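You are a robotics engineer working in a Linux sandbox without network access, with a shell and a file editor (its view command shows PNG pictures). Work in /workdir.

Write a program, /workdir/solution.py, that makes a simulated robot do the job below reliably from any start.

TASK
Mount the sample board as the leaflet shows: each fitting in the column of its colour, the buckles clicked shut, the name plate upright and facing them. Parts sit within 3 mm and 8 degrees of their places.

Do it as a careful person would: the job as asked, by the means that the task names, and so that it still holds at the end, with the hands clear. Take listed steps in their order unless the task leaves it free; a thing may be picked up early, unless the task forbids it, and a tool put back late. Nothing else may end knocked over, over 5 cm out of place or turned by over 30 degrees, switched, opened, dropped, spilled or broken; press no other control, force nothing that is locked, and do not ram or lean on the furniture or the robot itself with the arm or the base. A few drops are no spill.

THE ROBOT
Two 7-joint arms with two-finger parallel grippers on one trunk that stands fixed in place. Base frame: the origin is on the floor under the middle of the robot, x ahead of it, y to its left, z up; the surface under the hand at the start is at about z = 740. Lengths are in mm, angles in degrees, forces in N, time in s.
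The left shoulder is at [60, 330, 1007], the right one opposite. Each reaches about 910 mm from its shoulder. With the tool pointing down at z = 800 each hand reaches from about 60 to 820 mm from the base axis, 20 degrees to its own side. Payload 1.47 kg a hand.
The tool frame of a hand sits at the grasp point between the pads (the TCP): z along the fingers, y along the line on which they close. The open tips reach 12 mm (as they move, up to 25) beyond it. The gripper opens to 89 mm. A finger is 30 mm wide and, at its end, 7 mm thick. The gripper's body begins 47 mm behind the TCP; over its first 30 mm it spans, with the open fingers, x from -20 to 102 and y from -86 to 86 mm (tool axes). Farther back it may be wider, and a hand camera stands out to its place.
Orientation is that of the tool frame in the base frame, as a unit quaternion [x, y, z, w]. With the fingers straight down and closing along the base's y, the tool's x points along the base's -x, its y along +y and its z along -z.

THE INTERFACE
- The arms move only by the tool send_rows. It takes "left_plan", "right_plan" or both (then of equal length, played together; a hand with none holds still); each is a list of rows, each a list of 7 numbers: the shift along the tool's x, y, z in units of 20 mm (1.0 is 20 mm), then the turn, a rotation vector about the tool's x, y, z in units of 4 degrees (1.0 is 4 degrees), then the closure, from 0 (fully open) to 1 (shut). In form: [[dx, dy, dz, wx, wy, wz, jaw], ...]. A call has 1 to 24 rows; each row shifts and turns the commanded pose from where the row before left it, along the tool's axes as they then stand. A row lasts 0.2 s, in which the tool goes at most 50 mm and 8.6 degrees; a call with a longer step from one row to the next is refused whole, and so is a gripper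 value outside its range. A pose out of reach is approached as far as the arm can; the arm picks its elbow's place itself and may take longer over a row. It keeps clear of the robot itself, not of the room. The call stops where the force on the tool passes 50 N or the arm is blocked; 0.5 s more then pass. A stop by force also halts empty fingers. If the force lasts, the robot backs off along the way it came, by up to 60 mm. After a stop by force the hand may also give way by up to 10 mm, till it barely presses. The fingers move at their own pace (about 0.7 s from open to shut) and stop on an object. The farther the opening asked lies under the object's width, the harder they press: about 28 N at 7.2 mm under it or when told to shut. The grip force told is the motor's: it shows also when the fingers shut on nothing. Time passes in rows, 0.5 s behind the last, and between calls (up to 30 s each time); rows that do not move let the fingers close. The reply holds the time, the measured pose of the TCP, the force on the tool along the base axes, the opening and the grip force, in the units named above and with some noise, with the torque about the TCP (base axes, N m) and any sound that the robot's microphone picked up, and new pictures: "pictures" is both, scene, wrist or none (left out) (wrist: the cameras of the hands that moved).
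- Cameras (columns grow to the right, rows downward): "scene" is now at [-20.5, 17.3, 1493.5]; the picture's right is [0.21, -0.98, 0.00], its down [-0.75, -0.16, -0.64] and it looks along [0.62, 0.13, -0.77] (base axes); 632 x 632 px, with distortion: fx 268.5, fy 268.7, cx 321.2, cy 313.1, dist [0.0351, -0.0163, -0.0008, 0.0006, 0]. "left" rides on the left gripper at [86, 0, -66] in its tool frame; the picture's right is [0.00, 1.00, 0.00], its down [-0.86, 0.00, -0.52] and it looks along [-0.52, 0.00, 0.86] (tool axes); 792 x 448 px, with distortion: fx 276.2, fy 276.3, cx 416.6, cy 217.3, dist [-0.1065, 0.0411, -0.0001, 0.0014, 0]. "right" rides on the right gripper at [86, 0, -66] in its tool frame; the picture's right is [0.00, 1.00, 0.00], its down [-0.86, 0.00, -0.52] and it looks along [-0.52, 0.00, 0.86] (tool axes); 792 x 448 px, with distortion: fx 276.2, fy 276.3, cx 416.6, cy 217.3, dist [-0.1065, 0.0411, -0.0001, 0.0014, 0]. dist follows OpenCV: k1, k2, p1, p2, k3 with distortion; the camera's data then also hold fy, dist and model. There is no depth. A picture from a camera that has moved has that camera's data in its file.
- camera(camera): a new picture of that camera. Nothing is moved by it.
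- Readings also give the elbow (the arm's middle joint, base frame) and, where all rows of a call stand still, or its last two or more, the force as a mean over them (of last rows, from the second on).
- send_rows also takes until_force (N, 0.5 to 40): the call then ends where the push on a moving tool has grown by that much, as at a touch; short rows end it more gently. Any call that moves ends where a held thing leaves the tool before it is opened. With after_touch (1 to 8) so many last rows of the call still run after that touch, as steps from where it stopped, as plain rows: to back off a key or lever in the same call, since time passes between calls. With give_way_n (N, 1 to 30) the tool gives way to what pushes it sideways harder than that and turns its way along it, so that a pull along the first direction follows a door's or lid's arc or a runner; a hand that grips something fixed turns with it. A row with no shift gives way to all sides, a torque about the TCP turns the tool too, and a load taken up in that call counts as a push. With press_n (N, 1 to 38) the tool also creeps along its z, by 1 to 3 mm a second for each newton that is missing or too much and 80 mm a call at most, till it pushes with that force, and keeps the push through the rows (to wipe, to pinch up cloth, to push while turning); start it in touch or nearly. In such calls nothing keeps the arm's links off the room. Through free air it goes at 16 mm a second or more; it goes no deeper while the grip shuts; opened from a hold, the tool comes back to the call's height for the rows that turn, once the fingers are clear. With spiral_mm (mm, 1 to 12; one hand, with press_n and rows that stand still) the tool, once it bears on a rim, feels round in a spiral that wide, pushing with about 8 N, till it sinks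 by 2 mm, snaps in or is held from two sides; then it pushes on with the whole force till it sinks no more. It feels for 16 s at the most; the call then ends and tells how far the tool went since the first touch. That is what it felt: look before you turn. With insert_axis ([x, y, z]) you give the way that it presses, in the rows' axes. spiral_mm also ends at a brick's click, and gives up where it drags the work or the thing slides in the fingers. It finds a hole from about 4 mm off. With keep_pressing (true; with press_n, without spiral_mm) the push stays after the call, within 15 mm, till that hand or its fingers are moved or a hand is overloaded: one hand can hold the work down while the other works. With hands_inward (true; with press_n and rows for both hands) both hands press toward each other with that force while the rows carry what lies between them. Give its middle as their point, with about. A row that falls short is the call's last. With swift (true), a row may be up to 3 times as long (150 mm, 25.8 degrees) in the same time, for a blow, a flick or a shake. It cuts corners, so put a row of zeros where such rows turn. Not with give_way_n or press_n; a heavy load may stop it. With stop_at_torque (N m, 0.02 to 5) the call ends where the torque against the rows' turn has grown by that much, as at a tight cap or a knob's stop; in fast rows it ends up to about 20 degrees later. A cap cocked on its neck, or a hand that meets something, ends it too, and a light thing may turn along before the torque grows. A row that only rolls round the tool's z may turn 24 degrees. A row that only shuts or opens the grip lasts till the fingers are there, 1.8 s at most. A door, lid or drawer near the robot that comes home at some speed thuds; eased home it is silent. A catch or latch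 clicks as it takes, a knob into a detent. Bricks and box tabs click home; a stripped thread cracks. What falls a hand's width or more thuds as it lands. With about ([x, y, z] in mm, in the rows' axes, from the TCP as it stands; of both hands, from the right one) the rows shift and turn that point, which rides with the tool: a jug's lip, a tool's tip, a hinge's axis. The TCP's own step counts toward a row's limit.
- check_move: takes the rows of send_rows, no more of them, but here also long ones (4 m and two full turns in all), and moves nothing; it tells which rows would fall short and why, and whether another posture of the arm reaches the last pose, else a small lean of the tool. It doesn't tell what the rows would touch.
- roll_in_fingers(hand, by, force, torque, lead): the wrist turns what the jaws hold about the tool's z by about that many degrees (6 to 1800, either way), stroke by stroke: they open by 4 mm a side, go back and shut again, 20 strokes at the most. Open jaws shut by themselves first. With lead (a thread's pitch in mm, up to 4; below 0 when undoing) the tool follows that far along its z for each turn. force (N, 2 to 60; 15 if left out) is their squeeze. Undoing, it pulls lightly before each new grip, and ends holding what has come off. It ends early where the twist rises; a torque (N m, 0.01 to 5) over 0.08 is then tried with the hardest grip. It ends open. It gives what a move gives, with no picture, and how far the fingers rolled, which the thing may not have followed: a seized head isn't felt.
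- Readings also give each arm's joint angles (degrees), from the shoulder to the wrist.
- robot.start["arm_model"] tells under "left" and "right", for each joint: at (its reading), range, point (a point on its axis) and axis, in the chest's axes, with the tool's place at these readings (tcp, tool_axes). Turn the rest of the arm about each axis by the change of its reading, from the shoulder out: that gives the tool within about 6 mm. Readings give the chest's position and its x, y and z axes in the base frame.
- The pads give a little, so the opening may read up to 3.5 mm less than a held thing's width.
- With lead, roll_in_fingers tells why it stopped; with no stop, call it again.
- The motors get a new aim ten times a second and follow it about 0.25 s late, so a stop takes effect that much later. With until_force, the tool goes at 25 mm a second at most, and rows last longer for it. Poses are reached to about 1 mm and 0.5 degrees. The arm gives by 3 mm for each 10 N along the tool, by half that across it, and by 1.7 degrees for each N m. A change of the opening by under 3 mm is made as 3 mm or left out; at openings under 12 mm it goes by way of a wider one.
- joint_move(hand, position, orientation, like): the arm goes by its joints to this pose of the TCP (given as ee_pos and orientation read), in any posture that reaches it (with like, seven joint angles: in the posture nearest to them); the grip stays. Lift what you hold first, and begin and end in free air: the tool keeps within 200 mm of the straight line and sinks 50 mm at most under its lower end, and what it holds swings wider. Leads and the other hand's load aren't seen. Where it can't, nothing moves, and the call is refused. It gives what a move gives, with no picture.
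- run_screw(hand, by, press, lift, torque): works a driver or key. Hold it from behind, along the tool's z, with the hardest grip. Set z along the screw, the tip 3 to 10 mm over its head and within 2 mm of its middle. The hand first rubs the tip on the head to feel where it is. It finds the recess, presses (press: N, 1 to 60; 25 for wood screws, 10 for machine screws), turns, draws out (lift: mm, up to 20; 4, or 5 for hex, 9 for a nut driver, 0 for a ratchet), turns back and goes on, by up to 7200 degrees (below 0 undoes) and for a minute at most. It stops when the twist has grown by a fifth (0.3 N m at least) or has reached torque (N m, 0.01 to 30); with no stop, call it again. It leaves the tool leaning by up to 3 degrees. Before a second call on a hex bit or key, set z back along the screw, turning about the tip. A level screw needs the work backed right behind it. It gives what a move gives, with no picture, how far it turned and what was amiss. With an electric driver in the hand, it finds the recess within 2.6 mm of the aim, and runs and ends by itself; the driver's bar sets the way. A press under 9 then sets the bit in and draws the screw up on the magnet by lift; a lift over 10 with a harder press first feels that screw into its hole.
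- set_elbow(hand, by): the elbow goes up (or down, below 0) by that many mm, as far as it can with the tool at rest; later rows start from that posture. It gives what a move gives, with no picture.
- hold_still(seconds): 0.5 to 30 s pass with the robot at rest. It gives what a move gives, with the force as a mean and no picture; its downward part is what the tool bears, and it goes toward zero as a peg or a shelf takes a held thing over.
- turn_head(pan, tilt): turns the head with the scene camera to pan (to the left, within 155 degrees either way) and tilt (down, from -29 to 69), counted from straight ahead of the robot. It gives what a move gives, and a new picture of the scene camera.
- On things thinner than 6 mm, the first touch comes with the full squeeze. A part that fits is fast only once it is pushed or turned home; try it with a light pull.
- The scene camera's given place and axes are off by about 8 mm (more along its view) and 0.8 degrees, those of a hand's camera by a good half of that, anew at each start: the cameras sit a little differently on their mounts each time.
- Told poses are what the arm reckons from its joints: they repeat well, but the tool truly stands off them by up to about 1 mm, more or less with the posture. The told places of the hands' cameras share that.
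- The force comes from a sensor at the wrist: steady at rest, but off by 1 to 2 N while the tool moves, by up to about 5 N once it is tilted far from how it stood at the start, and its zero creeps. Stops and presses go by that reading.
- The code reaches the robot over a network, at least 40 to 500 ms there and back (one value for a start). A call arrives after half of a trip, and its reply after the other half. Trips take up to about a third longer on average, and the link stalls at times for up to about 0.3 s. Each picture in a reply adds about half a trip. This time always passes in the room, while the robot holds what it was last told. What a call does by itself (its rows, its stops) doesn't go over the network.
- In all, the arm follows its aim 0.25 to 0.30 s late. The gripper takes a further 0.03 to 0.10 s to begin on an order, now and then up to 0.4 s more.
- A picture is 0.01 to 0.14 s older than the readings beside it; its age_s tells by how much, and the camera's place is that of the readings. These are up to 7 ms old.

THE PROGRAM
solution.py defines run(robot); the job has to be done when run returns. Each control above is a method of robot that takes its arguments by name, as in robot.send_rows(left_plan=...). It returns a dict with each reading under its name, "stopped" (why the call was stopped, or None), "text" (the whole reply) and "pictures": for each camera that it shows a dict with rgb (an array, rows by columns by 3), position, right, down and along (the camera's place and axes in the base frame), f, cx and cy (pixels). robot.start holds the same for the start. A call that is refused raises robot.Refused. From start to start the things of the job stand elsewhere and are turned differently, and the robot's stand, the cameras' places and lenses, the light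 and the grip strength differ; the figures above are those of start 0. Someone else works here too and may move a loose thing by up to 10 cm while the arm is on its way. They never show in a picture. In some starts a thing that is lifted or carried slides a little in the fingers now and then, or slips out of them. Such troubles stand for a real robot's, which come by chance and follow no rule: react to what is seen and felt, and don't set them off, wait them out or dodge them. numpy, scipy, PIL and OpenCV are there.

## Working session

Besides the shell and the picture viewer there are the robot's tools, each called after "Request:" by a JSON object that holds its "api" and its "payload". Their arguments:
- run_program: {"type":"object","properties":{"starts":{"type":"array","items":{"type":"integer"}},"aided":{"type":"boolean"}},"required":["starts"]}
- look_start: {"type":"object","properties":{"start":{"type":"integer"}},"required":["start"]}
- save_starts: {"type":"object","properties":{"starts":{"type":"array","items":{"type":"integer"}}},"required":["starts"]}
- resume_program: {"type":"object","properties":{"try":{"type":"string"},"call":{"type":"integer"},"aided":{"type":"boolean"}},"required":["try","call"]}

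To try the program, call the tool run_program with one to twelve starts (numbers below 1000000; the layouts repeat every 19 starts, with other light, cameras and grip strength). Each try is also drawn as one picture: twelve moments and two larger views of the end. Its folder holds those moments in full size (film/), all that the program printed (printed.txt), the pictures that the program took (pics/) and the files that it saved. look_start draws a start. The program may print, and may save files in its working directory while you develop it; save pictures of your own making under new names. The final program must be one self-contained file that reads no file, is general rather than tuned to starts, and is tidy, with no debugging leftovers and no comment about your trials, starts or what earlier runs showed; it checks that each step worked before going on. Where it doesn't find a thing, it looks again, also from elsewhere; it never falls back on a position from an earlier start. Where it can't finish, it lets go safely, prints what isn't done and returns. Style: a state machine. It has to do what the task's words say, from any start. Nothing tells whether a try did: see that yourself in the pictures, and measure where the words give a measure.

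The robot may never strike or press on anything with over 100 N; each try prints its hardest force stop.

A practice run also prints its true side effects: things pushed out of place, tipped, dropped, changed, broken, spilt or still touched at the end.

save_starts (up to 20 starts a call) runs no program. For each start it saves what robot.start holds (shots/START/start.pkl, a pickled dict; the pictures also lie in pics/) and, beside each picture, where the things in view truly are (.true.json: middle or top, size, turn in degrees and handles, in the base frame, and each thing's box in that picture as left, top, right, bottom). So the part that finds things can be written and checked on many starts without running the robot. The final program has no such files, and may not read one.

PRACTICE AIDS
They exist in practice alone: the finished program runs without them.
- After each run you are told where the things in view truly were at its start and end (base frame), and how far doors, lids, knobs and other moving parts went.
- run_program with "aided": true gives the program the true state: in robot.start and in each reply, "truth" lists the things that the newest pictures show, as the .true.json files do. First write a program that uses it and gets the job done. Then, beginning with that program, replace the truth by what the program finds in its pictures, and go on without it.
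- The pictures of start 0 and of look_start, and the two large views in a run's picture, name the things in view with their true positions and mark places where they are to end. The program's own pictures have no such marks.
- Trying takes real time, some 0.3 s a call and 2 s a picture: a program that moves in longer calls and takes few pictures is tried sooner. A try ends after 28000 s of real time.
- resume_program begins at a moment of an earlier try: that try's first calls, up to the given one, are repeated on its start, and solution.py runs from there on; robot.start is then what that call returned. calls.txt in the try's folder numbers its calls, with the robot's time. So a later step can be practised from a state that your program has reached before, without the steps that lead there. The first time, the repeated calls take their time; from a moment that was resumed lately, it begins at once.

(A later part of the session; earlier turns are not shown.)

```bash
cd /workdir && cat src/e_world.py
```

```text
# ---------------------------------------------------------------- what is known of the table

LEAFLET_HALF_WIDTH, LEAFLET_HEIGHT, LEAFLET_LEAN = 215.0, 270.0, 0.52
ROUND = ('barrel lock', 'cord end')
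SOCKETED = ('name plate', 'barrel lock')
LOOKS_LOWER = {'barrel lock': 1.0, 'cord end': 0.2, 'name plate': 0.3}  # for their rounded edges
BARELY_KNOWN = 0.2  # of the way that a part faces
CELL = 5.0
CELLS = np.dstack(np.meshgrid(np.arange(100, 1150, CELL), np.arange(-950, 950, CELL), [TABLE_Z],
                              indexing='ij')).reshape(210, 380, 3)


class Grip:
    """A way to hold a part: the tool's pose in the part's frame."""

    def __init__(self, yaw, pitch, centre, width, tip_height, cost, rolls, doubt=2.0):
        turn = frame(yaw=yaw, pitch=pitch) @ DOWN
        low_side = np.sign(-turn[2, 0])
        tip = tip_depth(width - 1)
        over_centre = turn[:3, :3] @ (low_side * min(15, abs(pitch) / 2), 0, tip)
        lowest = turn[:3, :3] @ (low_side * 15, 0, tip)
        self.pose = shifted(turn, (centre[0] - over_centre[0], centre[1] - over_centre[1],
                                   tip_height - lowest[2]))
        self.width, self.pitch, self.cost = width, pitch, cost
        self.rolls, self.doubt = rolls, doubt
        self.key = (round(yaw / 15) % 24, pitch)
        self.tips = np.array([(x, y * width / 2, tip) for x in (-15, 15) for y in (-1, 1)])

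    def fits(self, opening):
        """Whether the fingers hold the part at this opening."""
        return -2.5 - self.doubt < opening - self.width < self.doubt

    def settled(self, held):
        """A part's pose in the tool frame once the pads have centred and squared it."""
        planned = inv(self.pose)
        if not self.rolls:
            turn = to_twist(inv(held) @ planned)[5]
            held = held @ frame(yaw=turn)
        return shifted(held, (0, planned[1, 3] - held[1, 3], 0))


def grips_for(kind, shape):
    depth, width, _ = shape.high - shape.low
    along, across = (90, 270), (0, 180)
    every = range(0, 360, 15)
    ways = {'name plate': [(along, (0, y), depth, 14, abs(y) / 5) for y in (0, -20, 20)],
            'barrel lock': [((yaw,), (0, 0), 16, 10, 3 * abs(np.sin(np.radians(yaw)))) for yaw in every],
            'cord end': [(every, (0, 0), 15.7, 1.8, 0)],
            'strap ring': [(across, (-4, 0), width, 1.5, 0), (along, (0, 0), depth, 1.5, 1)],
            'strap slider': [(across, (0, 0), width, 1.5, 1), (along, (0, 0), depth, 1.5, 0)],
            'buckle housing': [(across, (-3, 0), width, 2, 0), (along, (0, 0), depth, 2, 2)],
            'buckle prong': [(across, (-25.5, 0), width - 2, 2, 0)]}[kind]
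    grips = [Grip(yaw, pitch, centre, size, tip, cost + 1.5 * abs(pitch), kind in ROUND)
             for yaws, centre, size, tip, cost in ways for yaw in yaws
             for pitch in (0, -10, 10, -20, 20, -32, 32, -45, 45)]
    return [grip for grip in grips if apply(grip.pose, BODY_CORNERS)[:, 2].min() > 8]


def tumbles_for(kind):
    """The ways in which a part that has fallen may lie, roughly."""
    if kind in ROUND:
        return [frame(pitch=180), frame()] + [frame(yaw=yaw, pitch=pitch) for pitch in (45, 90, 135)
                                              for yaw in range(0, 360, 20)]
    yaws = range(0, 180, 10) if kind == 'name plate' else range(0, 360, 15)
    return [frame(yaw=yaw, pitch=pitch, roll=roll) for yaw in yaws
            for pitch, roll in ((0, 0), (90, 0), (-90, 0), (0, 90))]


def surface_points(outline, heights, spacing=4.0):
    """Points on and within the convex hull of an outline, at each of the heights."""
    hull = cv2.convexHull(np.float32(outline))
    corners = hull[:, 0].astype(float)
    points = [row[:2] for row in edge_samples(corners, 0, 1, 0, spacing)] + list(corners)
    (x0, y0), (x1, y1) = corners.min(0), corners.max(0)
    points += [(x, y) for x in np.arange(x0 + 3, x1, 6) for y in np.arange(y0 + 3, y1, 6)
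               if cv2.pointPolygonTest(hull, (float(x), float(y)), False) > 0]
    return np.array([(*point, z) for point in points for z in heights])


class Part:
    def __init__(self, kind, colour):
        self.kind, self.colour = kind, colour
        self.name = kind if kind == 'name plate' else f'{colour} {kind}'
        self.shape = SHAPES[kind](COLUMNS[colour][0])
        self.place = place_on_board(kind, colour)
        self.grips = grips_for(kind, self.shape)
        self.cloud = surface_points(self.shape.points[:, :2], (self.shape.high[2], 1))
        self.turns = {'cord end': range(0, 360, 15), 'barrel lock': (0, 180),
                      'strap slider': (0, 180)}.get(kind, (0,))
        self.yaws = {'cord end': (0,), 'barrel lock': range(0, 180, 30), 'name plate': range(0, 180, 10),
                     'strap slider': range(0, 180, 12)}.get(kind, range(0, 360, 12))
        self.pose = self.last_seen = None
        self.trust = self.facing = self.top = 0.0
        self.mounted = self.clicked = False
        self.misses = 0  # close looks that didn't find it; in harsh light a poorer match has to do

    def locate(self, pose, trust):
        self.pose, self.trust = pose, trust
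        self.last_seen, self.top = self.middle, self.outline[:, 2].max()

    def lose(self):
        self.pose, self.trust, self.facing = None, 0.0, 0.0

    @property
    def front_known(self):
        return self.facing >= BARELY_KNOWN or self.kind not in SOCKETED

    @property
    def middle(self):
        return apply(self.pose, self.shape.middle)

    @property
    def outline(self):
        return apply(self.pose, self.shape.points)


def colour_share(view, part, pose):
    """How much of the part's top shows in its colour, or None if it is not all in view.
    Where glare hides much of the top, the walls count too."""
    points = apply(pose, part.shape.points)
    if not view.shows(points):
        return None
    box = box_around(view, points, 2)
    top, wall = np.moveaxis(paint(view, part.shape, pose, box, 1)[..., :2] > 0.5, 2, 0)
    coloured, glare = (crop(view.classes[name], box) for name in (part.colour, 'glare'))
    telling = coloured | ~glare
    if (top & telling).sum() < 0.7 * top.sum():
        top = (top | wall) & telling
    return coloured[top].mean() if top.any() else None


def ripple(view, pose, side, z):
    """How unevenly bright a band along one face of the plate is."""
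    y, z = np.meshgrid(np.arange(-44, 44.1, 0.5), z + np.arange(-3, 3.1, 0.5))
    pixels = view.project(apply(pose, np.dstack([np.full_like(y, 5 * side), y, z])))
    light = cv2.remap(view.rgb[..., :2].sum(2), pixels.astype(np.float32), None, cv2.INTER_LINEAR)
    light = gaussian_filter1d(light.mean(0) + 1, 1.5)
    return 1.5 * np.median(np.abs(light / gaussian_filter1d(light, 8) - 1))


def read_plate(view, pose):
    """The plate's pose with its lettering high up at -x, and whether the view shows enough for that."""
    side = np.sign(apply(inv(pose), view.pose[:3, 3])[0])
    face = apply(pose, [(5 * side, y, z) for y, z in rectangle(-44, 44, 8, 24)])
    area = abs(cv2.contourArea(np.float32(view.project(face))))
    if area < 700 or not view.shows(face):
        return pose, 0.0
    high, low = (ripple(view, pose, side, z) for z in (LETTERING_Z, PLATE_HEIGHT - LETTERING_Z))
    note('ripple', high, low, area)
    if 0.025 < max(high, low) < 0.06:
        return pose, 0.0
    if low > max(0.06, 2 * high):
        pose = pose @ frame(z=PLATE_HEIGHT, roll=180)
    return (pose @ frame(yaw=180) if (max(high, low) > 0.04) == (side > 0) else pose), 1.0


def read_lock(view, pose):
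    """The lock's pose with its cross hole along x, and how plainly the view shows that."""
    sight = view.pose[:3, 3] - apply(pose, (0, 0, LOCK_HOLE_Z))
    toward = np.degrees(np.arctan2(sight[1], sight[0]))
    upright = frame(*pose[:3, 3], toward)
    angles = np.arange(-66, 66.1, 1.5)
    a, z = np.meshgrid(np.radians(angles), LOCK_HOLE_Z + np.array([-6, -5, -1, 0, 1, 4, 4.5]))
    skin = apply(upright, np.dstack([8 * np.cos(a), 8 * np.sin(a), z]))
    slant = norm(sight[:2]) / norm(sight)
    plain = slant * resolution(view, pose[:3, 3])
    if slant < 0.35 or plain < 0.4:
        return pose, 0.0
    light = cv2.remap(view.rgb.max(2), view.project(skin).astype(np.float32), None, cv2.INTER_LINEAR)
    dark = gaussian_filter1d(1 - light[2:5].mean(0) / (light[[0, 1, 5, 6]].mean(0) + 1), 4)
    peak = np.argmax(dark)
    if dark[peak] < 0.15:
        return frame(*pose[:3, 3], toward + 90), 0.05 * plain
    weight = np.maximum(dark - dark[peak] / 2, 0) * (np.abs(angles - angles[peak]) < 35)
    aside = np.average(angles, weights=weight)
    return frame(*pose[:3, 3], toward + aside), min(plain, 0.6) * (1.0 if abs(aside) < 40 else 0.3)


class World:
    """The board, the parts and whatever else stands on the table."""

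    def __init__(self):
        self.board = None
        self.parts = [Part('name plate', 'orange')]
        self.parts += [Part(kind, colour) for kind in list(SHAPES)[1:] for colour in COLUMNS]
        self.held = None
        self.mat = np.zeros(CELLS.shape[:2], bool)
        self.seen = np.zeros(CELLS.shape[:2], bool)
        self.sharp = np.zeros(CELLS.shape[:2], bool)
        self.leaflet = None
        self.tall = self.clutter = np.zeros((0, 3))
        self.board_points = np.vstack(
            [surface_points(outline, (height,)) for outline, _, height in holder_outlines()]
            + [surface_points(BOARD_OUTLINE, (0,))])

    @property
    def tall_things(self):
        return np.vstack([self.tall, self.clutter])

    def on_board(self, point, margin=0.0):
        return np.all(np.abs(apply(inv(self.board), point)[..., :2]) < BOARD_HALF + margin, -1)

    def level(self, point):
        return TABLE_Z + BOARD_THICKNESS * self.on_board(point)

    def target(self, part):
        return self.board @ part.place

    def housing_of(self, plug):
        return next(p for p in self.parts if (p.kind, p.colour) == ('buckle housing', plug.colour))

    def askew(self, part):
        """Whether a part lies other than upright on the table or the board."""
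        return part.pose[2, 2] < 0.99 or abs(part.pose[2, 3] - self.level(part.middle)) > 2.5

    def misplacement(self, part):
        """How far (mm, degrees) a part is from its place."""
        if part.pose is None or self.askew(part):
            return np.inf, np.inf
        miss = inv(self.target(part)) @ part.pose
        turn = min(abs(wrap(heading(miss) - turn)) for turn in part.turns)
        return norm(miss[:3, 3]), turn * (part.kind != 'cord end')

    def in_place(self, part, slack=1.0):
        shift, turn = self.misplacement(part)
        return shift < 2.5 * slack and turn < 4.0 * slack

    def carry_height(self, hanging=35.0):
        """How high the TCP has to be to pass over all parts, with so much hanging under it."""
        top = max(part.top for part in self.parts if part is not self.held)
        return max(CARRY_Z, max(top, TABLE_Z + BOARD_THICKNESS + PLATE_HEIGHT) + hanging + 15)

    def cover_of_parts(self, view, parts, grow):
        return view.cover([p.outline for p in parts if p.pose is not None], grow)

    def scenery(self, without=None):
        """The board and the parts whose poses are known, but for one, as (shape, pose, colour)."""
        known = [p for p in self.parts if p.pose is not None and p is not without]
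        return ([(shape, self.board, colour) for shape, colour in BOARD_PIECES]
                + [(p.shape, p.pose, p.colour) for p in sorted(known, key=lambda p: p.middle[2])])

    def backdrop(self, part, pose):
        """The known things (shape, pose) round a part in this pose."""
        middle, reach = apply(pose, part.shape.middle), norm(part.shape.high - part.shape.middle) + 25

        def near(shape, at):
            local = apply(inv(at), middle)
            return norm(local - np.clip(local, shape.low, shape.high)) < reach

        return [(shape, at) for shape, at, _ in self.scenery(part) if near(shape, at)]

    def markings(self, view):
        """The mask of all on the board that is not its plain field."""
        return (grown(drawn(view, self.scenery()[:len(BOARD_PIECES)], COLUMNS), 3)
                | self.cover_of_parts(view, [p for p in self.parts if p.mounted], 4))

    def map_table(self, view):
        free = ~view.hand_mask(8)
        shown = view.lookup(free, CELLS, False) & (resolution(view, CELLS) > 0.3)
        shown &= (CELLS - view.pose[:3, 3]) @ view.pose[:3, 2] > 0.5 * norm(CELLS - view.pose[:3, 3], axis=-1)
        mat = cv2.morphologyEx(view.classes['mat'].astype(np.uint8), cv2.MORPH_OPEN, np.ones((3, 3), np.uint8))
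        self.mat |= shown & (view.lookup(mat, CELLS) > 0)
        self.seen |= shown
        self.sharp |= shown & (resolution(view, CELLS) > 0.75)

    def table_top(self):
        """The mask of the table's cells."""
        _, labels, stats, _ = cv2.connectedComponentsWithStats(
            cv2.morphologyEx(self.mat.astype(np.uint8), cv2.MORPH_OPEN, np.ones((5, 5), np.uint8)))
        top = np.zeros(self.mat.shape, np.uint8)
        if len(stats) > 1:
            biggest = (labels == 1 + np.argmax(stats[1:, 4])).astype(np.uint8)
            cv2.fillConvexPoly(top, cv2.convexHull(cv2.findNonZero(biggest)), 1)
        return top > 0

    def find_leaflet(self):
        """Finds the leaflet's lower edge: a straight end of the mat, with mat on both sides."""
        state = np.where(self.mat, -1.0, 1.0) * self.seen * ~self.on_board(CELLS, 3)
        half = int(LEAFLET_HALF_WIDTH / CELL)
        kernel = np.zeros((9, 2 * half + 13), np.float32)
        kernel[:4, 6:-6], kernel[5:, 6:-6] = -1, 1
        kernel[5:, :5] = kernel[5:, -5:] = -4
        best = (0.0, None)
        for yaw in np.arange(-40, 40.1, 1.0):
            x, y = np.meshgrid(np.arange(100, 450, CELL), np.arange(-600, 600, CELL), indexing='ij')
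            axes = self.board @ frame(yaw=yaw)
            spots = apply(axes, np.dstack([x, y, 0 * x]))
            cells = ((spots[..., 1::-1] - CELLS[0, 0, 1::-1]) / CELL).astype(np.float32)
            fit = cv2.filter2D(cv2.remap(state.astype(np.float32), cells, None, cv2.INTER_LINEAR), -1,
                               kernel / np.abs(kernel).sum(), borderType=cv2.BORDER_CONSTANT)
            index = np.unravel_index(np.argmax(fit), fit.shape)
            if fit[index] > best[0]:
                best = (fit[index], frame(*spots[index][:2], TABLE_Z, heading(axes)))
        if best[0] > 0.5:
            self.leaflet = best[1]
            y, z = np.meshgrid(np.linspace(-1, 1, 55) * LEAFLET_HALF_WIDTH, np.arange(0, LEAFLET_HEIGHT + 1, 9))
            front = np.c_[z.ravel() * LEAFLET_LEAN, y.ravel(), z.ravel()]
            ends = front[np.abs(front[:, 1]) == LEAFLET_HALF_WIDTH]
            back = ends * (-1, 1, 1) + (2 * LEAFLET_HEIGHT * LEAFLET_LEAN, 0, 0)
            self.tall = apply(self.leaflet, np.vstack([front, back]))
        return best[0]

    def find_clutter(self):
        """Marks what else stands on the table, and the walls that may stand around it."""
        top = self.table_top()
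        odd = ~grown(~top, 2) & self.seen & ~self.mat & ~self.on_board(CELLS, 15)
        for part in self.parts:
            if part.pose is not None:
                odd &= norm(CELLS[..., :2] - part.middle[:2], axis=-1) > norm(part.shape.high[:2]) + 10
        if self.leaflet is not None:
            local = apply(inv(self.leaflet), CELLS)
            odd &= (local[..., 0] < -10) | (np.abs(local[..., 1]) > LEAFLET_HALF_WIDTH + 60)
        odd = cv2.morphologyEx(odd.astype(np.uint8), cv2.MORPH_OPEN, np.ones((7, 7), np.uint8)) > 0
        sides = CELLS[..., 0] > CELLS[top][:, 0].min() + 50
        outside, inside = grown(top, 9) & ~grown(top, 8), grown(~top, 6) & ~grown(~top, 5)
        self.clutter = np.vstack([CELLS[odd | outside & sides][::3] + (0, 0, 100)]
                                 + [CELLS[inside & sides][::3] + (0, 0, z) for z in (250, 350)])

    def obstacles(self, without):
        """Points on the board and on the parts, but for one."""
        return np.vstack([apply(self.board, self.board_points)]
                         + [apply(p.pose, p.cloud) for p in self.parts
                            if p.pose is not None and p is not without])

    def refine(self, view, part, pose, rounds=4):
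        """Fits an upright part that lies about at pose; returns the pose and the fit's score."""
        freedoms = ON_A_LEVEL[:2] if part.kind in ROUND else ON_A_LEVEL
        sag, shape = LOOKS_LOWER.get(part.kind, 0.6), part.shape
        if part.kind in SOCKETED and norm((pose - self.target(part))[:3, 3]) < 4:
            shape = shape.above(HOLDER_HEIGHT[part.kind] + sag)
        pose, score = fit_shape([view], shape, raised(pose, -sag), freedoms, self.backdrop(part, pose), rounds)
        return raised(pose, sag), score

    def sight_board(self, view, hidden):
        """The board's pose as this view has it, or None. Follows the board if it has slid."""
        hidden = hidden | view.hand_mask(6) | self.cover_of_parts(view, self.parts, 4)
        board, share = fit_board(view, self.board, hidden, (6, 4, 2.5, 1.5), (1.0, 0.15))
        if share < 0.55:
            yaws = heading(self.board) + np.arange(-20, 21, 2)
            rough, _ = spot_board(view, self.board[2, 3], self.board[:2, 3], 110, yaws, 0.7)
            board, share = fit_board(view, rough, hidden, (10, 7, 4, 2.5, 1.5), (3.0, 0.4))
        note('board', difference(board, self.board), share)
        if share < 0.4:
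            return None
        level = frame(*board[:2, 3], self.board[2, 3], heading(board))
        slid = difference(level, self.board)
        if norm(slid[:2]) > 1.8 or abs(slid[5]) > 0.4:
            for part in self.parts:
                if part.pose is not None and self.on_board(part.middle):
                    part.locate(level @ inv(self.board) @ part.pose, part.trust)
            self.board = level
        return board

    def lined_up(self, view):
        """The view, with its camera moved so that the board shows where it is known to be."""
        board = self.sight_board(view, False)
        if board is not None:
            view.pose = self.board @ inv(board) @ view.pose
        return view

    def record(self, view, part, pose, trust):
        """Notes where a part lies, and which way it faces as far as that shows."""
        before = pose if part.pose is None else part.pose
        turned = abs(wrap(2 * (heading(pose) - heading(before)))) > 10 and part.kind == 'name plate'
        if turned or part.pose is None or norm(before[:3, 3] - pose[:3, 3]) > 4:
            part.facing = 0.0
        if part.kind == 'name plate':
            read, plain = read_plate(view, pose)
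            pose = read if plain else turned_like(pose, before)
            part.facing = max(part.facing, plain)
        elif part.kind == 'barrel lock':
            read, plain = read_lock(view, pose)
            turn = wrap(heading(turned_like(read, before)) - heading(before))
            weight = plain ** 2 / (plain ** 2 + part.facing ** 2 + 1e-9) if abs(turn) < 15 else plain >= part.facing
            pose = frame(*pose[:3, 3], heading(before) + weight * turn)
            part.facing = np.hypot(part.facing, plain) if abs(turn) < 15 else max(part.facing, plain)
        part.locate(pose, trust)

    def track(self, view, part):
        """Looks for a part where it was; true if it is there."""
        pose, score = self.refine(view, part, part.pose, 6)
        share = colour_share(view, part, pose)
        note('track', part.name, difference(pose, part.pose), score, share)
        wanted = 0.5 if self.on_board(pose[:3, 3]) else max(0.5, 0.85 - 0.1 * part.misses)
        if score < wanted or (share or 0) < 0.5 or norm(difference(pose, part.pose)[:3]) > 6:
            return False
        self.record(view, part, pose, resolution(view, pose[:3, 3]))
        return True

    def revisit(self, view, part):
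        """Takes in a view that is aimed at one part."""
        if view.shows(part.outline):
            if not self.track(view, part):
                part.misses += 1
                part.lose()
            self.observe(view, None if part.pose is None else part)

    def sits(self, views, part):
        """Takes a part to be on its holder if two of the views show it there."""
        part.locate(self.target(part), 0.0)
        views = [view for view in views if view.shows(part.outline)]
        if sum(self.track(view, part) and self.misplacement(part)[0] < 2 for view in views) < 2:
            part.lose()
        return part.pose is not None

    def strays(self, view, part):
        """The places at which a view shows a part's colour though nothing known is there."""
        known = grown(drawn(view, self.scenery(part), [part.colour]), 3) | view.hand_mask(6)
        known |= view.cover([self.tall] * (self.leaflet is not None))
        mask = cv2.morphologyEx((view.classes[part.colour] & ~known).astype(np.uint8), cv2.MORPH_OPEN,
                                np.ones((3, 3), np.uint8)) > 0
        count, labels = cv2.connectedComponents(grown(mask, 4).astype(np.uint8))
        table, spots = self.table_top(), []
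        for index in range(1, count):
            pixels = np.argwhere(mask & (labels == index))[:, ::-1]
            spot = view.at_height(pixels.mean(0), TABLE_Z + 8)[0]
            spot = view.at_height(pixels.mean(0), self.level(spot) + 8)[0]
            cell = np.clip(np.rint((spot - CELLS[0, 0])[:2] / CELL), 0, np.array(table.shape) - 1).astype(int)
            sharpness = resolution(view, spot)
            if table[tuple(cell)] and sharpness > 0.55 and 20 < len(pixels) / sharpness ** 2 < 6000:
                spots.append(spot)
        return spots

    def pin_down(self, views, part, spot):
        """The score and the pose of the part's best fit, in any posture, to what is near spot."""
        weights = [evidence(view, part.colour, self.scenery(part)) for view in views]
        guesses = guess_poses(views, weights, part.shape, tumbles_for(part.kind), spot, self.level(spot))
        fits, tried = [], []
        for _, pose in guesses:
            points = apply(pose, part.shape.points)
            if len(fits) < 4 and all(norm(points[:, None] - other, axis=-1).min(1).mean() > 1 for other in tried):
                tried.append(points)
                pose, score = fit_shape(views, part.shape, pose, np.eye(6), self.backdrop(part, pose), 7)
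                backing = support(views, weights, part.shape, pose)
                fits.append((score * (backing > 20), backing, pose))
        most = max(backing for _, backing, _ in fits)
        score, _, pose = max(fits, key=lambda fit: fit[0] + 0.1 * fit[1] / (abs(most) + 1))
        note('pinned', part.name, spot, score, most, pose)
        return score, pose

    def accept(self, views, part, pose):
        """Notes a pose that was fitted in any posture."""
        part.lose()
        if pose[2, 2] < 0 and part.kind not in ROUND:
            pose = pose @ frame(z=part.shape.high[2], roll=180)
        middle = apply(pose, part.shape.middle)
        level = self.level(middle)
        if pose[2, 2] > np.cos(np.radians(15 if part.kind in ROUND else 4)) and abs(pose[2, 3] - level) < 2.5:
            pose = frame(*middle[:2], level, heading(pose)) @ frame(*-part.shape.middle[:2])
        part.locate(pose, 2.0)
        for view in views:
            if not self.askew(part):
                self.record(view, part, part.pose, 2.0)
            elif part.kind == 'name plate':
                part.locate(read_plate(view, part.pose)[0], 2.0)
        for view in views:
            self.observe(view, part)

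    def observe(self, view, sure=None):
        """Brings the loose parts' poses up to date from a view, but for the one that is sure."""
        fixed = [p for p in self.parts if p.pose is not None and (p is sure or self.askew(p))]
        loose = [p for p in self.parts if not p.mounted and p is not self.held and p not in fixed]
        for part in loose:
            if part.pose is not None and resolution(view, part.middle) > 0.6:
                share = colour_share(view, part, part.pose)
                if share is not None and share < 0.1 and not self.hidden(view, part):
                    part.lose()
        ignore = self.markings(view) | self.cover_of_parts(view, fixed, 3)
        for blob in find_blobs(view, ignore):
            spot = view.at_height(blob.centre, TABLE_Z + 12)[0]
            parts = [p for p in loose if p.colour == blob.colour]
            if parts and resolution(view, spot) > 0.55:
                self.explain(blob, parts, spot)

    def hidden(self, view, part):
        """Whether the leaflet or the plate may stand between the camera and a part."""
        bodies = [self.tall] if len(self.tall) else []
        bodies += [p.outline for p in self.parts[:1] if p.pose is not None and p is not part]
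        return view.lookup(view.cover(bodies, 2), [part.middle], False)[0]

    def explain(self, blob, parts, spot):
        view = blob.view
        sharpness = resolution(view, spot)
        here = [p for p in parts if p.pose is not None
                and norm(view.project(p.middle) - blob.centre) < 10 * sharpness]
        for part in here:
            if part.trust > 0.9 * sharpness and blob.match(part.shape, part.pose, 2)[0] > 0.93:
                return self.record(view, part, part.pose, part.trust)
        trials = identify(blob, [(p.shape, np.eye(4), p.yaws) for p in parts], self.level(spot))
        scores = []
        for i in np.argsort([-score for score, _ in trials])[:2]:
            score, pose = trials[i]
            if score > 0.7 and score > max(trial[0] for trial in trials) - 0.06:
                pose, _ = self.refine(view, parts[i], pose, 3)
                scores.append((blob.match(parts[i].shape, pose, 1)[0], parts[i], pose))
        scores.sort(key=lambda entry: -entry[0])
        if not scores or scores[0][0] < 0.88:
            return None
        score, part, pose = scores[0]
        lead = score - scores[1][0] if len(scores) > 1 else 0.06
        trust = sharpness * np.clip(lead / 0.03, 0.3, 1) * np.clip((score - 0.86) / 0.08, 0.3, 1)
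        if trust > max([p.trust for p in here if p is not part] + [0.8 * part.trust]):
            for other in here:
                if other is not part:
                    other.lose()
            self.record(view, part, pose, trust)
        return None


def clearance(tool, opening, points, load=None):
    """The least distance from the gripper and its load (points in the tool frame) to those
    points that are higher than its tips."""
    points = points[norm(points[:, :2] - tool[:2, 3], axis=1) < 330]
    tips = apply(tool, [(x, 0, tip_depth(opening)) for x in (-15, 15)])[:, 2].min()
    local = apply(inv(tool), points[points[:, 2] > tips - 0.5])
    local = local[(np.abs(local[:, 0] - 25) < 120) & (np.abs(local[:, 1]) < 120)]
    if not len(local):
        return 30.0
    boxes = finger_boxes(opening) + BODY_BOXES
    if load is not None:
        boxes.append(np.c_[load.min(0), load.max(0)].ravel())
    boxes = np.array(boxes)[:, None]
    gaps = np.maximum(np.maximum(boxes[..., ::2] - local, local - boxes[..., 1::2]), 0)
    return min(30.0, np.sqrt((gaps ** 2).sum(-1).min()))
```

```bash
cd /workdir && cat src/g_job.py
```

```text
# ---------------------------------------------------------------- the job

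PECKS = [(0, 0), (1.1, 0), (-1.1, 0), (0, 1.1), (0, -1.1),
         (1.1, 1.1), (-1.1, 1.1), (-1.1, -1.1), (1.1, -1.1), (2.3, 0), (-2.3, 0)]
BUCKLE_LENGTH, BUCKLE_MIDDLE = 71.0, 8.5  # closed, and in the plug's frame
MOST_ATTEMPTS, MOST_VAIN_SEARCHES, MOST_INSPECTIONS, MOST_FAULTS = 24, 3, 3, 5


class Job:
    """The state machine. Each state is a method that returns the next one."""

    def __init__(self, robot):
        self.robot = robot
        readings = dict(robot.start)
        self.hands = [Hand(robot, name, readings) for name in ('left', 'right')]
        self.world = World()
        self.planner = Planner(self.world, self.hands)
        self.first_views = [hand.view_of(hand.first_picture) for hand in self.hands]
        self.part = self.move = self.held = self.sighted = None
        self.attempts = self.vain_searches = self.inspections = 0
        self.shunned = {}

    def run(self):
        state, faults = self.clear_arms, 0
        while state and faults <= MOST_FAULTS:
            try:
                state = state()
            except (self.robot.Refused, ArithmeticError, ValueError, cv2.error) as error:
                print(f'The step {state.__name__} failed: {error}')
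                faults += 1
                state = self.regroup if self.part and faults < MOST_FAULTS else self.finish
        missing = [part.name for part in self.world.parts if not part.mounted]
        print('Not mounted: ' + ', '.join(missing) if missing else 'The board is mounted.')

    # -- shared steps

    def travel(self, hand, goal):
        """Takes a hand to goal with the other one out of the way; true if it got there."""
        for other in self.hands:
            if other is not hand:
                self.park(other)
        return self.cross(hand, goal)

    def cross(self, hand, goal):
        """Takes a hand up, across and down to goal; true if it got there."""
        height = self.world.carry_height()
        if hand.load is not None:
            height = self.world.carry_height(max(-(hand.load @ pose[2, :3]).min() for pose in (hand.aim, goal)))
        if not self.rise(hand, height):
            return False
        over = hand.within_reach(raised(goal, max(0, height - goal[2, 3])))
        if not all(hand.swing(pose) for pose in self.planner.route(hand, over)):
            return False
        return norm(difference(goal, over)) < 0.5 or hand.go(goal)

    def rise(self, hand, height):
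        way = height - hand.aim[2, 3]
        return way < 1 or hand.go(raised(hand.aim, min(way, 25)), hand.within_reach(raised(hand.aim, way)))

    def park(self, hand):
        if not hand.parked:
            hand.parked = self.cross(hand, hand.resting_pose())

    def nearest_hand(self, point):
        return min(self.hands, key=lambda hand: norm((hand.shoulder - point)[:2]) + 60 * hand.parked)

    def look_at(self, hand, point, height, windings):
        """A view of a point from above, or None if the hand can't get one."""
        pose = self.planner.viewpoint(hand, point, height, windings)
        return None if pose is None else self.look_from(hand, pose)

    def look_from(self, hand, pose):
        """A view from a pose with the fingers wide open, or None if the hand can't get there."""
        if not self.travel(hand, pose):
            return None
        if hand.jaw > 0:
            hand.set_opening(JAW_SPAN)
        return hand.look()

    def holding(self):
        return self.move.grip.fits(self.move.hand.opening)

    def let_go(self, pose):
        """Opens the fingers a little and lifts them off the part, which stays at pose."""
        hand = self.move.hand
        hand.set_opening(self.move.grip.width + 7 + 2 * (self.part.kind == 'buckle prong'))
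        self.world.held = hand.load = None
        self.part.locate(pose, 1.0)
        self.part.facing = min(self.part.facing, BARELY_KNOWN)
        hand.go(raised(hand.aim, 25))

    # -- setting up

    def clear_arms(self):
        """Takes both arms aside, with the elbows set upright first so that they don't swing wide."""
        for hand in sorted(self.hands, key=lambda hand: -hand.side * hand.aim[1, 3]):
            hand.swing(hand.tool)
            hand.parked = hand.swing(hand.resting_pose())
        return self.find_board

    def find_board(self):
        top = TABLE_Z + BOARD_THICKNESS
        scene = self.robot.start['pictures']['scene']
        views = self.first_views + [View(scene, told_pose(scene))]
        for pan in (0, 25, -25, None):
            found = [spot_board(view, top, (520, 0), 330, range(-45, 46, 5)) for view in views]
            board, score = max(found, key=lambda entry: entry[1])
            if score > 0.55:
                self.world.board = board
                return self.calibrate
            if pan is not None:
                scene = self.robot.turn_head(pan=pan, tilt=55)['pictures']['scene']
                views = [View(scene, told_pose(scene))]
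        print('The board was not found.')
        return self.finish

    def touch_board(self, hand):
        """Feels the height of the board's plain field with the finger tips."""
        spot = apply(self.world.board, (-72, 48 * hand.side, 0))
        self.travel(hand, hand.downward((*spot[:2], CARRY_Z), 30))
        hand.set_opening(22)
        if hand.feel((0, 0, -110), 4, 5):
            hand.go(raised(hand.aim, 5))
            if hand.feel((0, 0, -10), 3, 1):
                hand.correct((0, 0, spot[2] + tip_depth(hand.opening) - hand.tool[2, 3]))

    def calibrate(self):
        """Finds each camera's true mount from views of the board all round."""
        world, views = self.world, []
        for hand, first in zip(self.hands, self.first_views):
            self.touch_board(hand)
            own, sightings = [], []
            for winding, x, y, height in ((15, -30, 40, 900), (95, -40, -40, 930), (175, -20, 0, 880),
                                          (255, -40, 50, 930), (335, 10, -40, 890)):
                view = self.look_at(hand, apply(world.board, (x, y, 0)), height, [winding])
                if view is None:
                    continue
                yaws = heading(world.board) + np.arange(-4, 5, 2)
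                rough, _ = spot_board(view, world.board[2, 3], world.board[:2, 3], 40, yaws, 0.7)
                board, share = fit_board(view, rough, view.hand_mask(25), (14, 10, 7, 4, 2.5, 1.5), (15, 1.0))
                own.append(view)
                if share > 0.5:
                    sightings.append((view.tool, inv(view.pose) @ board))
            if len(sightings) < 3:
                return self.finish
            hand.camera, board = solve_camera(sightings, hand.camera, world.board)
            if hand is self.hands[0]:
                world.board = board
            shift = world.board[:3, 3] - board[:3, 3]
            hand.correct(shift)
            first.tool = raised(first.tool, hand.offset[2])
            for view in own + [first]:
                view.tool = shifted(view.tool, shift)
                view.pose = view.tool @ hand.camera
                world.map_table(view)
                views.append(view)
            world.find_leaflet()
            world.find_clutter()
        for view in views:
            world.observe(view)
        return self.survey

    def unseen_points(self, focus):
        """The middles of those patches of the table that no view has shown sharply, nearest first."""
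        world = self.world
        wanted = world.table_top() & ~world.sharp
        wanted &= np.min([norm(CELLS - hand.shoulder * (1, 1, 0) - (0, 0, TABLE_Z), axis=-1)
                          for hand in self.hands], 0) < 860
        if world.leaflet is not None:
            local = apply(inv(world.leaflet), CELLS)
            wanted &= (local[..., 0] < 0) | (np.abs(local[..., 1]) > LEAFLET_HALF_WIDTH + 20)
        share = cv2.blur(wanted.astype(np.float32), (21, 21))
        points = CELLS[::8, ::8][share[::8, ::8] > 0.45]
        return points[np.argsort(norm(points - focus, axis=1))]

    def sweep(self, focus, windings, side=0):
        """Gives views of the table, outward from focus, till all of it or of one side is seen."""
        for _ in range(30):
            points = self.unseen_points(focus)
            if not np.any(side * points[:, 1] >= 0):
                break
            view = self.look_at(self.nearest_hand(points[0]), points[0], 950, windings)
            self.world.sharp |= norm(CELLS - points[0], axis=-1) < 90
            if view is not None:
                self.world.map_table(view)
                yield view

    def survey(self):
        for hand in self.hands[::-1]:
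            for view in self.sweep(np.array([500, 900 * hand.side, TABLE_Z]), (15, 335, 60), hand.side):
                self.world.observe(view)
                self.world.find_clutter()
        self.world.find_leaflet()
        self.world.find_clutter()
        return self.choose

    # -- finding one part

    def choose(self):
        """Takes up the leaflet's next part and decides what it needs."""
        world = self.world
        part = next((part for part in world.parts if not part.mounted), None)
        if part is None:
            return self.inspect
        if part is not self.part:
            self.part, self.shunned = part, {}
            self.attempts = self.vain_searches = 0
            for other in world.parts:
                other.trust *= 0.8
        self.attempts += 1
        if self.attempts > MOST_ATTEMPTS or self.vain_searches >= MOST_VAIN_SEARCHES:
            return self.finish
        if part.pose is None:
            return self.search
        if not (part.front_known or world.askew(part)):
            return self.find_front
        if part.kind == 'buckle prong' and world.in_place(part, 2.0) and not part.clicked:
            return self.click
        part.mounted = world.in_place(part)
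        return self.choose if part.mounted else self.approach

    def find_front(self):
        """Looks at the plate or a lock from the side, for its lettering or its cross hole."""
        part = self.part
        for hand, pose in self.planner.side_views(part, (-1, 1)):
            view = None if part.pose is None or part.front_known else self.look_from(hand, pose)
            if view is not None:
                self.world.revisit(view, part)
        if part.pose is None or part.front_known or self.attempts < 3:
            return self.choose
        return self.approach

    def examine(self, point):
        """Looks at a place from several sides for the part in any posture; true if it is there."""
        part, world = self.part, self.world
        views = [self.look_from(hand, pose) for hand, pose in self.planner.views_around(point)]
        views = [view for view in views if view is not None]
        if norm(world.target(part)[:2, 3] - point[:2]) < 30 and world.sits(views, part):
            return True
        spots, tried = [spot for view in views for spot in world.strays(view, part)], []
        for spot in sorted(spots, key=lambda spot: norm(spot - point)):
            near = [view for view in views if resolution(view, spot) > 0.85 and view.shows(around(spot))]
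            if len(near) >= min(2, len(views)) and all(norm(spot - other) > 20 for other in tried):
                tried.append(spot)
                score, pose = world.pin_down(near, part, spot)
                if score > 0.8 - 0.15 * self.vain_searches:
                    world.accept(near, part, pose)
                    return True
        return False

    def search(self):
        """Looks for the part where it was last, then all over the table."""
        part, world = self.part, self.world
        if part.last_seen is not None and self.examine(part.last_seen):
            return self.choose
        focus, tried = world.board[:3, 3] if part.last_seen is None else part.last_seen, []
        world.sharp[:] = False
        for view in self.sweep(focus, (15 + 130 * self.vain_searches, 15)):
            for spot in sorted(world.strays(view, part), key=lambda spot: norm(spot - focus)):
                if all(norm(spot - other) > 30 for other in tried):
                    tried.append(spot)
                    if self.examine(spot):
                        return self.choose
        self.vain_searches += 1
        return self.choose

    # -- moving one part

    def approach(self):
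        """Comes over the part and looks at it once more."""
        part, world = self.part, self.world
        for _ in range(4):
            move = self.move = self.planner.plan(part, self.shunned)
            if move is None:
                self.attempts += 3
                part.lose()
                return self.choose
            hand = move.hand
            tool = part.pose @ move.grip.pose
            if not self.travel(hand, hand.within_reach(raised(tool, max(0, world.carry_height() - tool[2, 3])))):
                return self.shun()
            if world.askew(part):
                return self.grasp
            hand.set_opening(max(move.opening, 60))
            world.revisit(hand.look(), part)
            if part.pose is None:
                return self.choose
            miss = difference(part.pose @ move.grip.pose, tool)
            picked = self.planner.pick(hand, part, part.pose, move.grip, world.obstacles(part))
            if picked and norm(miss[:3]) < 8 and abs(miss[5]) < 12:
                move.opening = picked[1]
                return self.grasp
        return self.choose

    def shun(self):
        """Makes the grip that failed dearer. A tumbled part may have rolled."""
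        key = (self.move.hand, self.move.grip.key)
        self.shunned[key] = self.shunned.get(key, 0) + 6
        if self.world.askew(self.part):
            self.part.lose()
        return self.choose

    def grasp(self):
        part, move, hand = self.part, self.move, self.move.hand
        tool = part.pose @ move.grip.pose
        above = hand.within_reach(raised(tool, max(25, part.top - tool[2, 3] + 38)))
        hand.jaw = 1 - move.opening / JAW_SPAN
        if not hand.go(above):
            return self.shun()
        if hand.feel(tool[:3, 3] - hand.aim[:3, 3], 5, 3) and hand.tool[2, 3] > tool[2, 3] + 1.5:
            hand.go(above)
            return self.shun()
        hand.set_opening(0)
        if not self.holding():
            hand.set_opening(move.opening)
            hand.go(above)
            return self.shun()
        self.held = move.grip.settled(inv(hand.tool) @ part.pose)
        note('grasped', hand.opening, move.grip.width, difference(hand.tool @ self.held, part.pose), difference(hand.tool, tool), hand.force)
        hand.load = apply(self.held, part.shape.points)
        x, y, _ = apply(inv(self.world.target(part)), part.pose[:3, 3])
        if part.kind == 'buckle prong' and -SLIDE_IN < x < 3 and abs(y) < 4 and not self.world.askew(part):
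            hand.feel(self.world.board[:3, 0] * (-SLIDE_IN - x), 6, 2)
        self.world.held, part.pose, self.shunned = part, None, {}
        return self.carry

    def dropped(self):
        hand = self.move.hand
        print(f'The {self.part.name} slipped out of the fingers.')
        self.world.held = hand.load = None
        self.part.lose()
        self.part.last_seen = np.array([*hand.tool[:2, 3], self.world.level(hand.tool[:3, 3]) + 8])
        return self.choose

    def carry(self):
        """Brings the part just over its goal, and looks whether the board is still there."""
        part, move, hand, world = self.part, self.move, self.move.hand, self.world
        goal = move.goal @ frame(-SLIDE_IN * (move.mounts and part.kind == 'buckle prong'))
        tool = raised(goal, HOLDER_HEIGHT[part.kind] * move.mounts + 6) @ inv(self.held)
        over = hand.within_reach(raised(tool, 20))
        arrived = self.travel(hand, over) or (self.holding() and self.travel(hand, over))
        if arrived and self.holding():
            hand.feel(tool[:3, 3] - hand.aim[:3, 3], 5, 4)
        if not self.holding():
            return self.dropped
        if not arrived:
            return self.put_aside if move.mounts else self.regroup
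        if not move.mounts:
            return self.set_down
        view, before = hand.look(), world.board
        self.sighted = world.sight_board(view, view.cover([apply(hand.tool, hand.load)], 6))
        if self.sighted is None:
            self.sighted = world.board
        move.goal = world.board @ inv(before) @ move.goal
        if norm(difference(world.board, before)) > 5:
            return self.carry
        return self.slide_in if part.kind == 'buckle prong' else self.seat

    def set_down(self):
        """Leaves the part on a free spot."""
        part, move, hand = self.part, self.move, self.move.hand
        hand.feel((0, 0, -14), 3, 1.2)
        pose = hand.tool @ self.held
        self.let_go(raised(pose, move.goal[2, 3] - pose[2, 3]))
        if move.grip in part.grips:
            part.locate(frame(*part.pose[:3, 3], heading(part.pose)), 1.0)
        else:
            part.lose()
        return self.choose

    def put_aside(self):
        """Takes a part that won't go in to a free spot, to be gripped anew."""
        move = self.move
        move.goal = self.planner.landing(move.hand, self.part, move.grip, np.eye(4), move.hand.aim, 0)
        move.mounts = False
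        return self.regroup if move.goal is None else self.carry

    def regroup(self):
        """Leaves what is held on whatever is under it, and starts over with that part."""
        if self.world.held:
            hand = self.move.hand
            hand.aim = hand.tool
            hand.feel((0, 0, TABLE_Z - hand.tool[2, 3]), 4, 3)
            self.let_go(hand.tool @ self.held)
        if not self.part.mounted:
            self.part.lose()
        return self.choose

    # -- mounting one part

    def seat(self):
        """Lowers the part over its holder, trying a little to each side where it meets the rim."""
        part, move, hand = self.part, self.move, self.move.hand
        rim = HOLDER_HEIGHT[part.kind]
        for aside in PECKS:
            tool = self.sighted @ inv(self.world.board) @ move.goal @ inv(self.held) @ frame(*aside)
            hand.go(raised(tool, rim + 3.5))
            hand.feel((0, 0, -rim - 5.5), 3, 1.2)
            note('seated', aside, difference(hand.tool, tool), hand.force, hand.opening)
            if not self.holding():
                return self.dropped
            if hand.tool[2, 3] - tool[2, 3] < min(rim - 2.2, 5):
                self.let_go(self.world.target(part))
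                return self.verify
            hand.go(raised(tool, rim + 3.5))
        return self.put_aside

    def slide_in(self):
        """Slides the plug along the board into its housing, as far as it goes freely."""
        part, hand = self.part, self.move.hand
        forward = self.sighted[:3, 0]
        for aside in (0, 1.5, -1.5):
            home = self.sighted @ part.place @ frame(0, aside) @ inv(self.held)
            start = shifted(home, -SLIDE_IN * forward)
            hand.go(raised(start, 4))
            hand.feel((0, 0, -6), 2.5, 1.2)
            note('down', difference(hand.tool, start), hand.force)
            hand.go(raised(start, hand.tool[2, 3] - start[2, 3] + 0.7))
            hand.feel(forward * (SLIDE_IN - 2), 3, 2)
            short = (home[:3, 3] - hand.tool[:3, 3]) @ forward
            note('slid', aside, short, difference(hand.tool, home), hand.force)
            if not self.holding():
                return self.dropped
            if short < 5:
                self.let_go(self.world.target(part) @ frame(-short))
                return self.click
            hand.feel(forward * (short - SLIDE_IN), 4, 2)
        return self.put_aside

    def click(self):
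        """Squeezes the buckle end to end, which leaves the loose board where it is."""
        part, world = self.part, self.world
        tools = [world.target(part) @ frame(BUCKLE_MIDDLE, 0, 2 + tip_depth(BUCKLE_LENGTH), yaw) @ DOWN
                 for yaw in (90, 270)]
        hand, tool = min(itertools.product(self.hands, tools),
                         key=lambda way: 2000 * (not way[0].reaches(way[1])) + 400 * way[0].parked
                         + abs(way[0].winding(way[1]) - way[0].winding(way[0].aim)))
        self.move.hand = hand
        if self.travel(hand, raised(tool, 25)):
            hand.set_opening(BUCKLE_LENGTH + 12)
            if not hand.feel((0, 0, -25), 4, 3) or hand.tool[2, 3] < tool[2, 3] + 2:
                for _ in range(3):
                    hand.heard = ''
                    hand.set_opening(0)
                    part.clicked = 'snap' in hand.heard or -2.5 < hand.opening - BUCKLE_LENGTH < 0.45
                    note('squeezed', hand.opening, hand.readings[hand.name + '_grip_force'], hand.heard)
                    hand.set_opening(BUCKLE_LENGTH + 10)
                    if part.clicked:
                        break
            hand.go(raised(hand.aim, 25))
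        if not part.clicked:
            part.lose()
            return self.choose
        part.locate(world.target(part), 1.0)
        return self.verify

    def confirm(self, views, part, slack):
        """Takes a part as mounted if the views show it in its place. A lock that has only turned
        in its socket stays known; any other part that is not in its place counts as lost."""
        world = self.world
        there = [world.track(view, part) for view in views if view.shows(part.outline)]
        if there:
            part.mounted = any(there) and world.in_place(part, slack)
            note('confirm', part.name, there, np.array(world.misplacement(part)), part.facing)
            turned = part.kind == 'barrel lock' and any(there) and world.misplacement(part)[0] < 2.5
            if not (part.mounted or turned):
                part.lose()
        return bool(there)

    def verify(self):
        """Looks whether the part sits in its place; at the plate and the locks also from the front."""
        part, hand, world = self.part, self.move.hand, self.world
        hand.go(hand.within_reach(raised(hand.aim, 20)))
        views = [hand.look()]
        if part.kind in SOCKETED:
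            views += [self.look_from(*way) for way in self.planner.side_views(part, (-1,))]
        views = [world.lined_up(view) for view in views if view is not None]
        if part.clicked:
            part.mounted = True
            self.confirm(views, world.housing_of(part), 1.0)
        elif not self.confirm(views, part, 1.0):
            part.lose()
        return self.choose

    def inspect(self):
        """Looks over the whole board once more."""
        world = self.world
        self.inspections += 1
        if self.inspections > MOST_INSPECTIONS:
            return self.finish
        for side in (-1, 1):
            point = apply(world.board, (-10, 50 * side, 0))
            view = self.look_at(self.nearest_hand(point), point, 890, (175, 95, 255, 15))
            if view is not None:
                views = [world.lined_up(view)]
                for part in world.parts:
                    if part.mounted and not part.clicked and side * part.place[1, 3] >= 0:
                        self.confirm(views, part, 1.3)
        return self.finish if all(part.mounted for part in world.parts) else self.choose

    def finish(self):
        """Lets go of what is held and takes both hands away."""
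        if self.world.held:
            self.regroup()
        for hand in self.hands:
            self.park(hand)


def run(robot):
    Job(robot).run()
```

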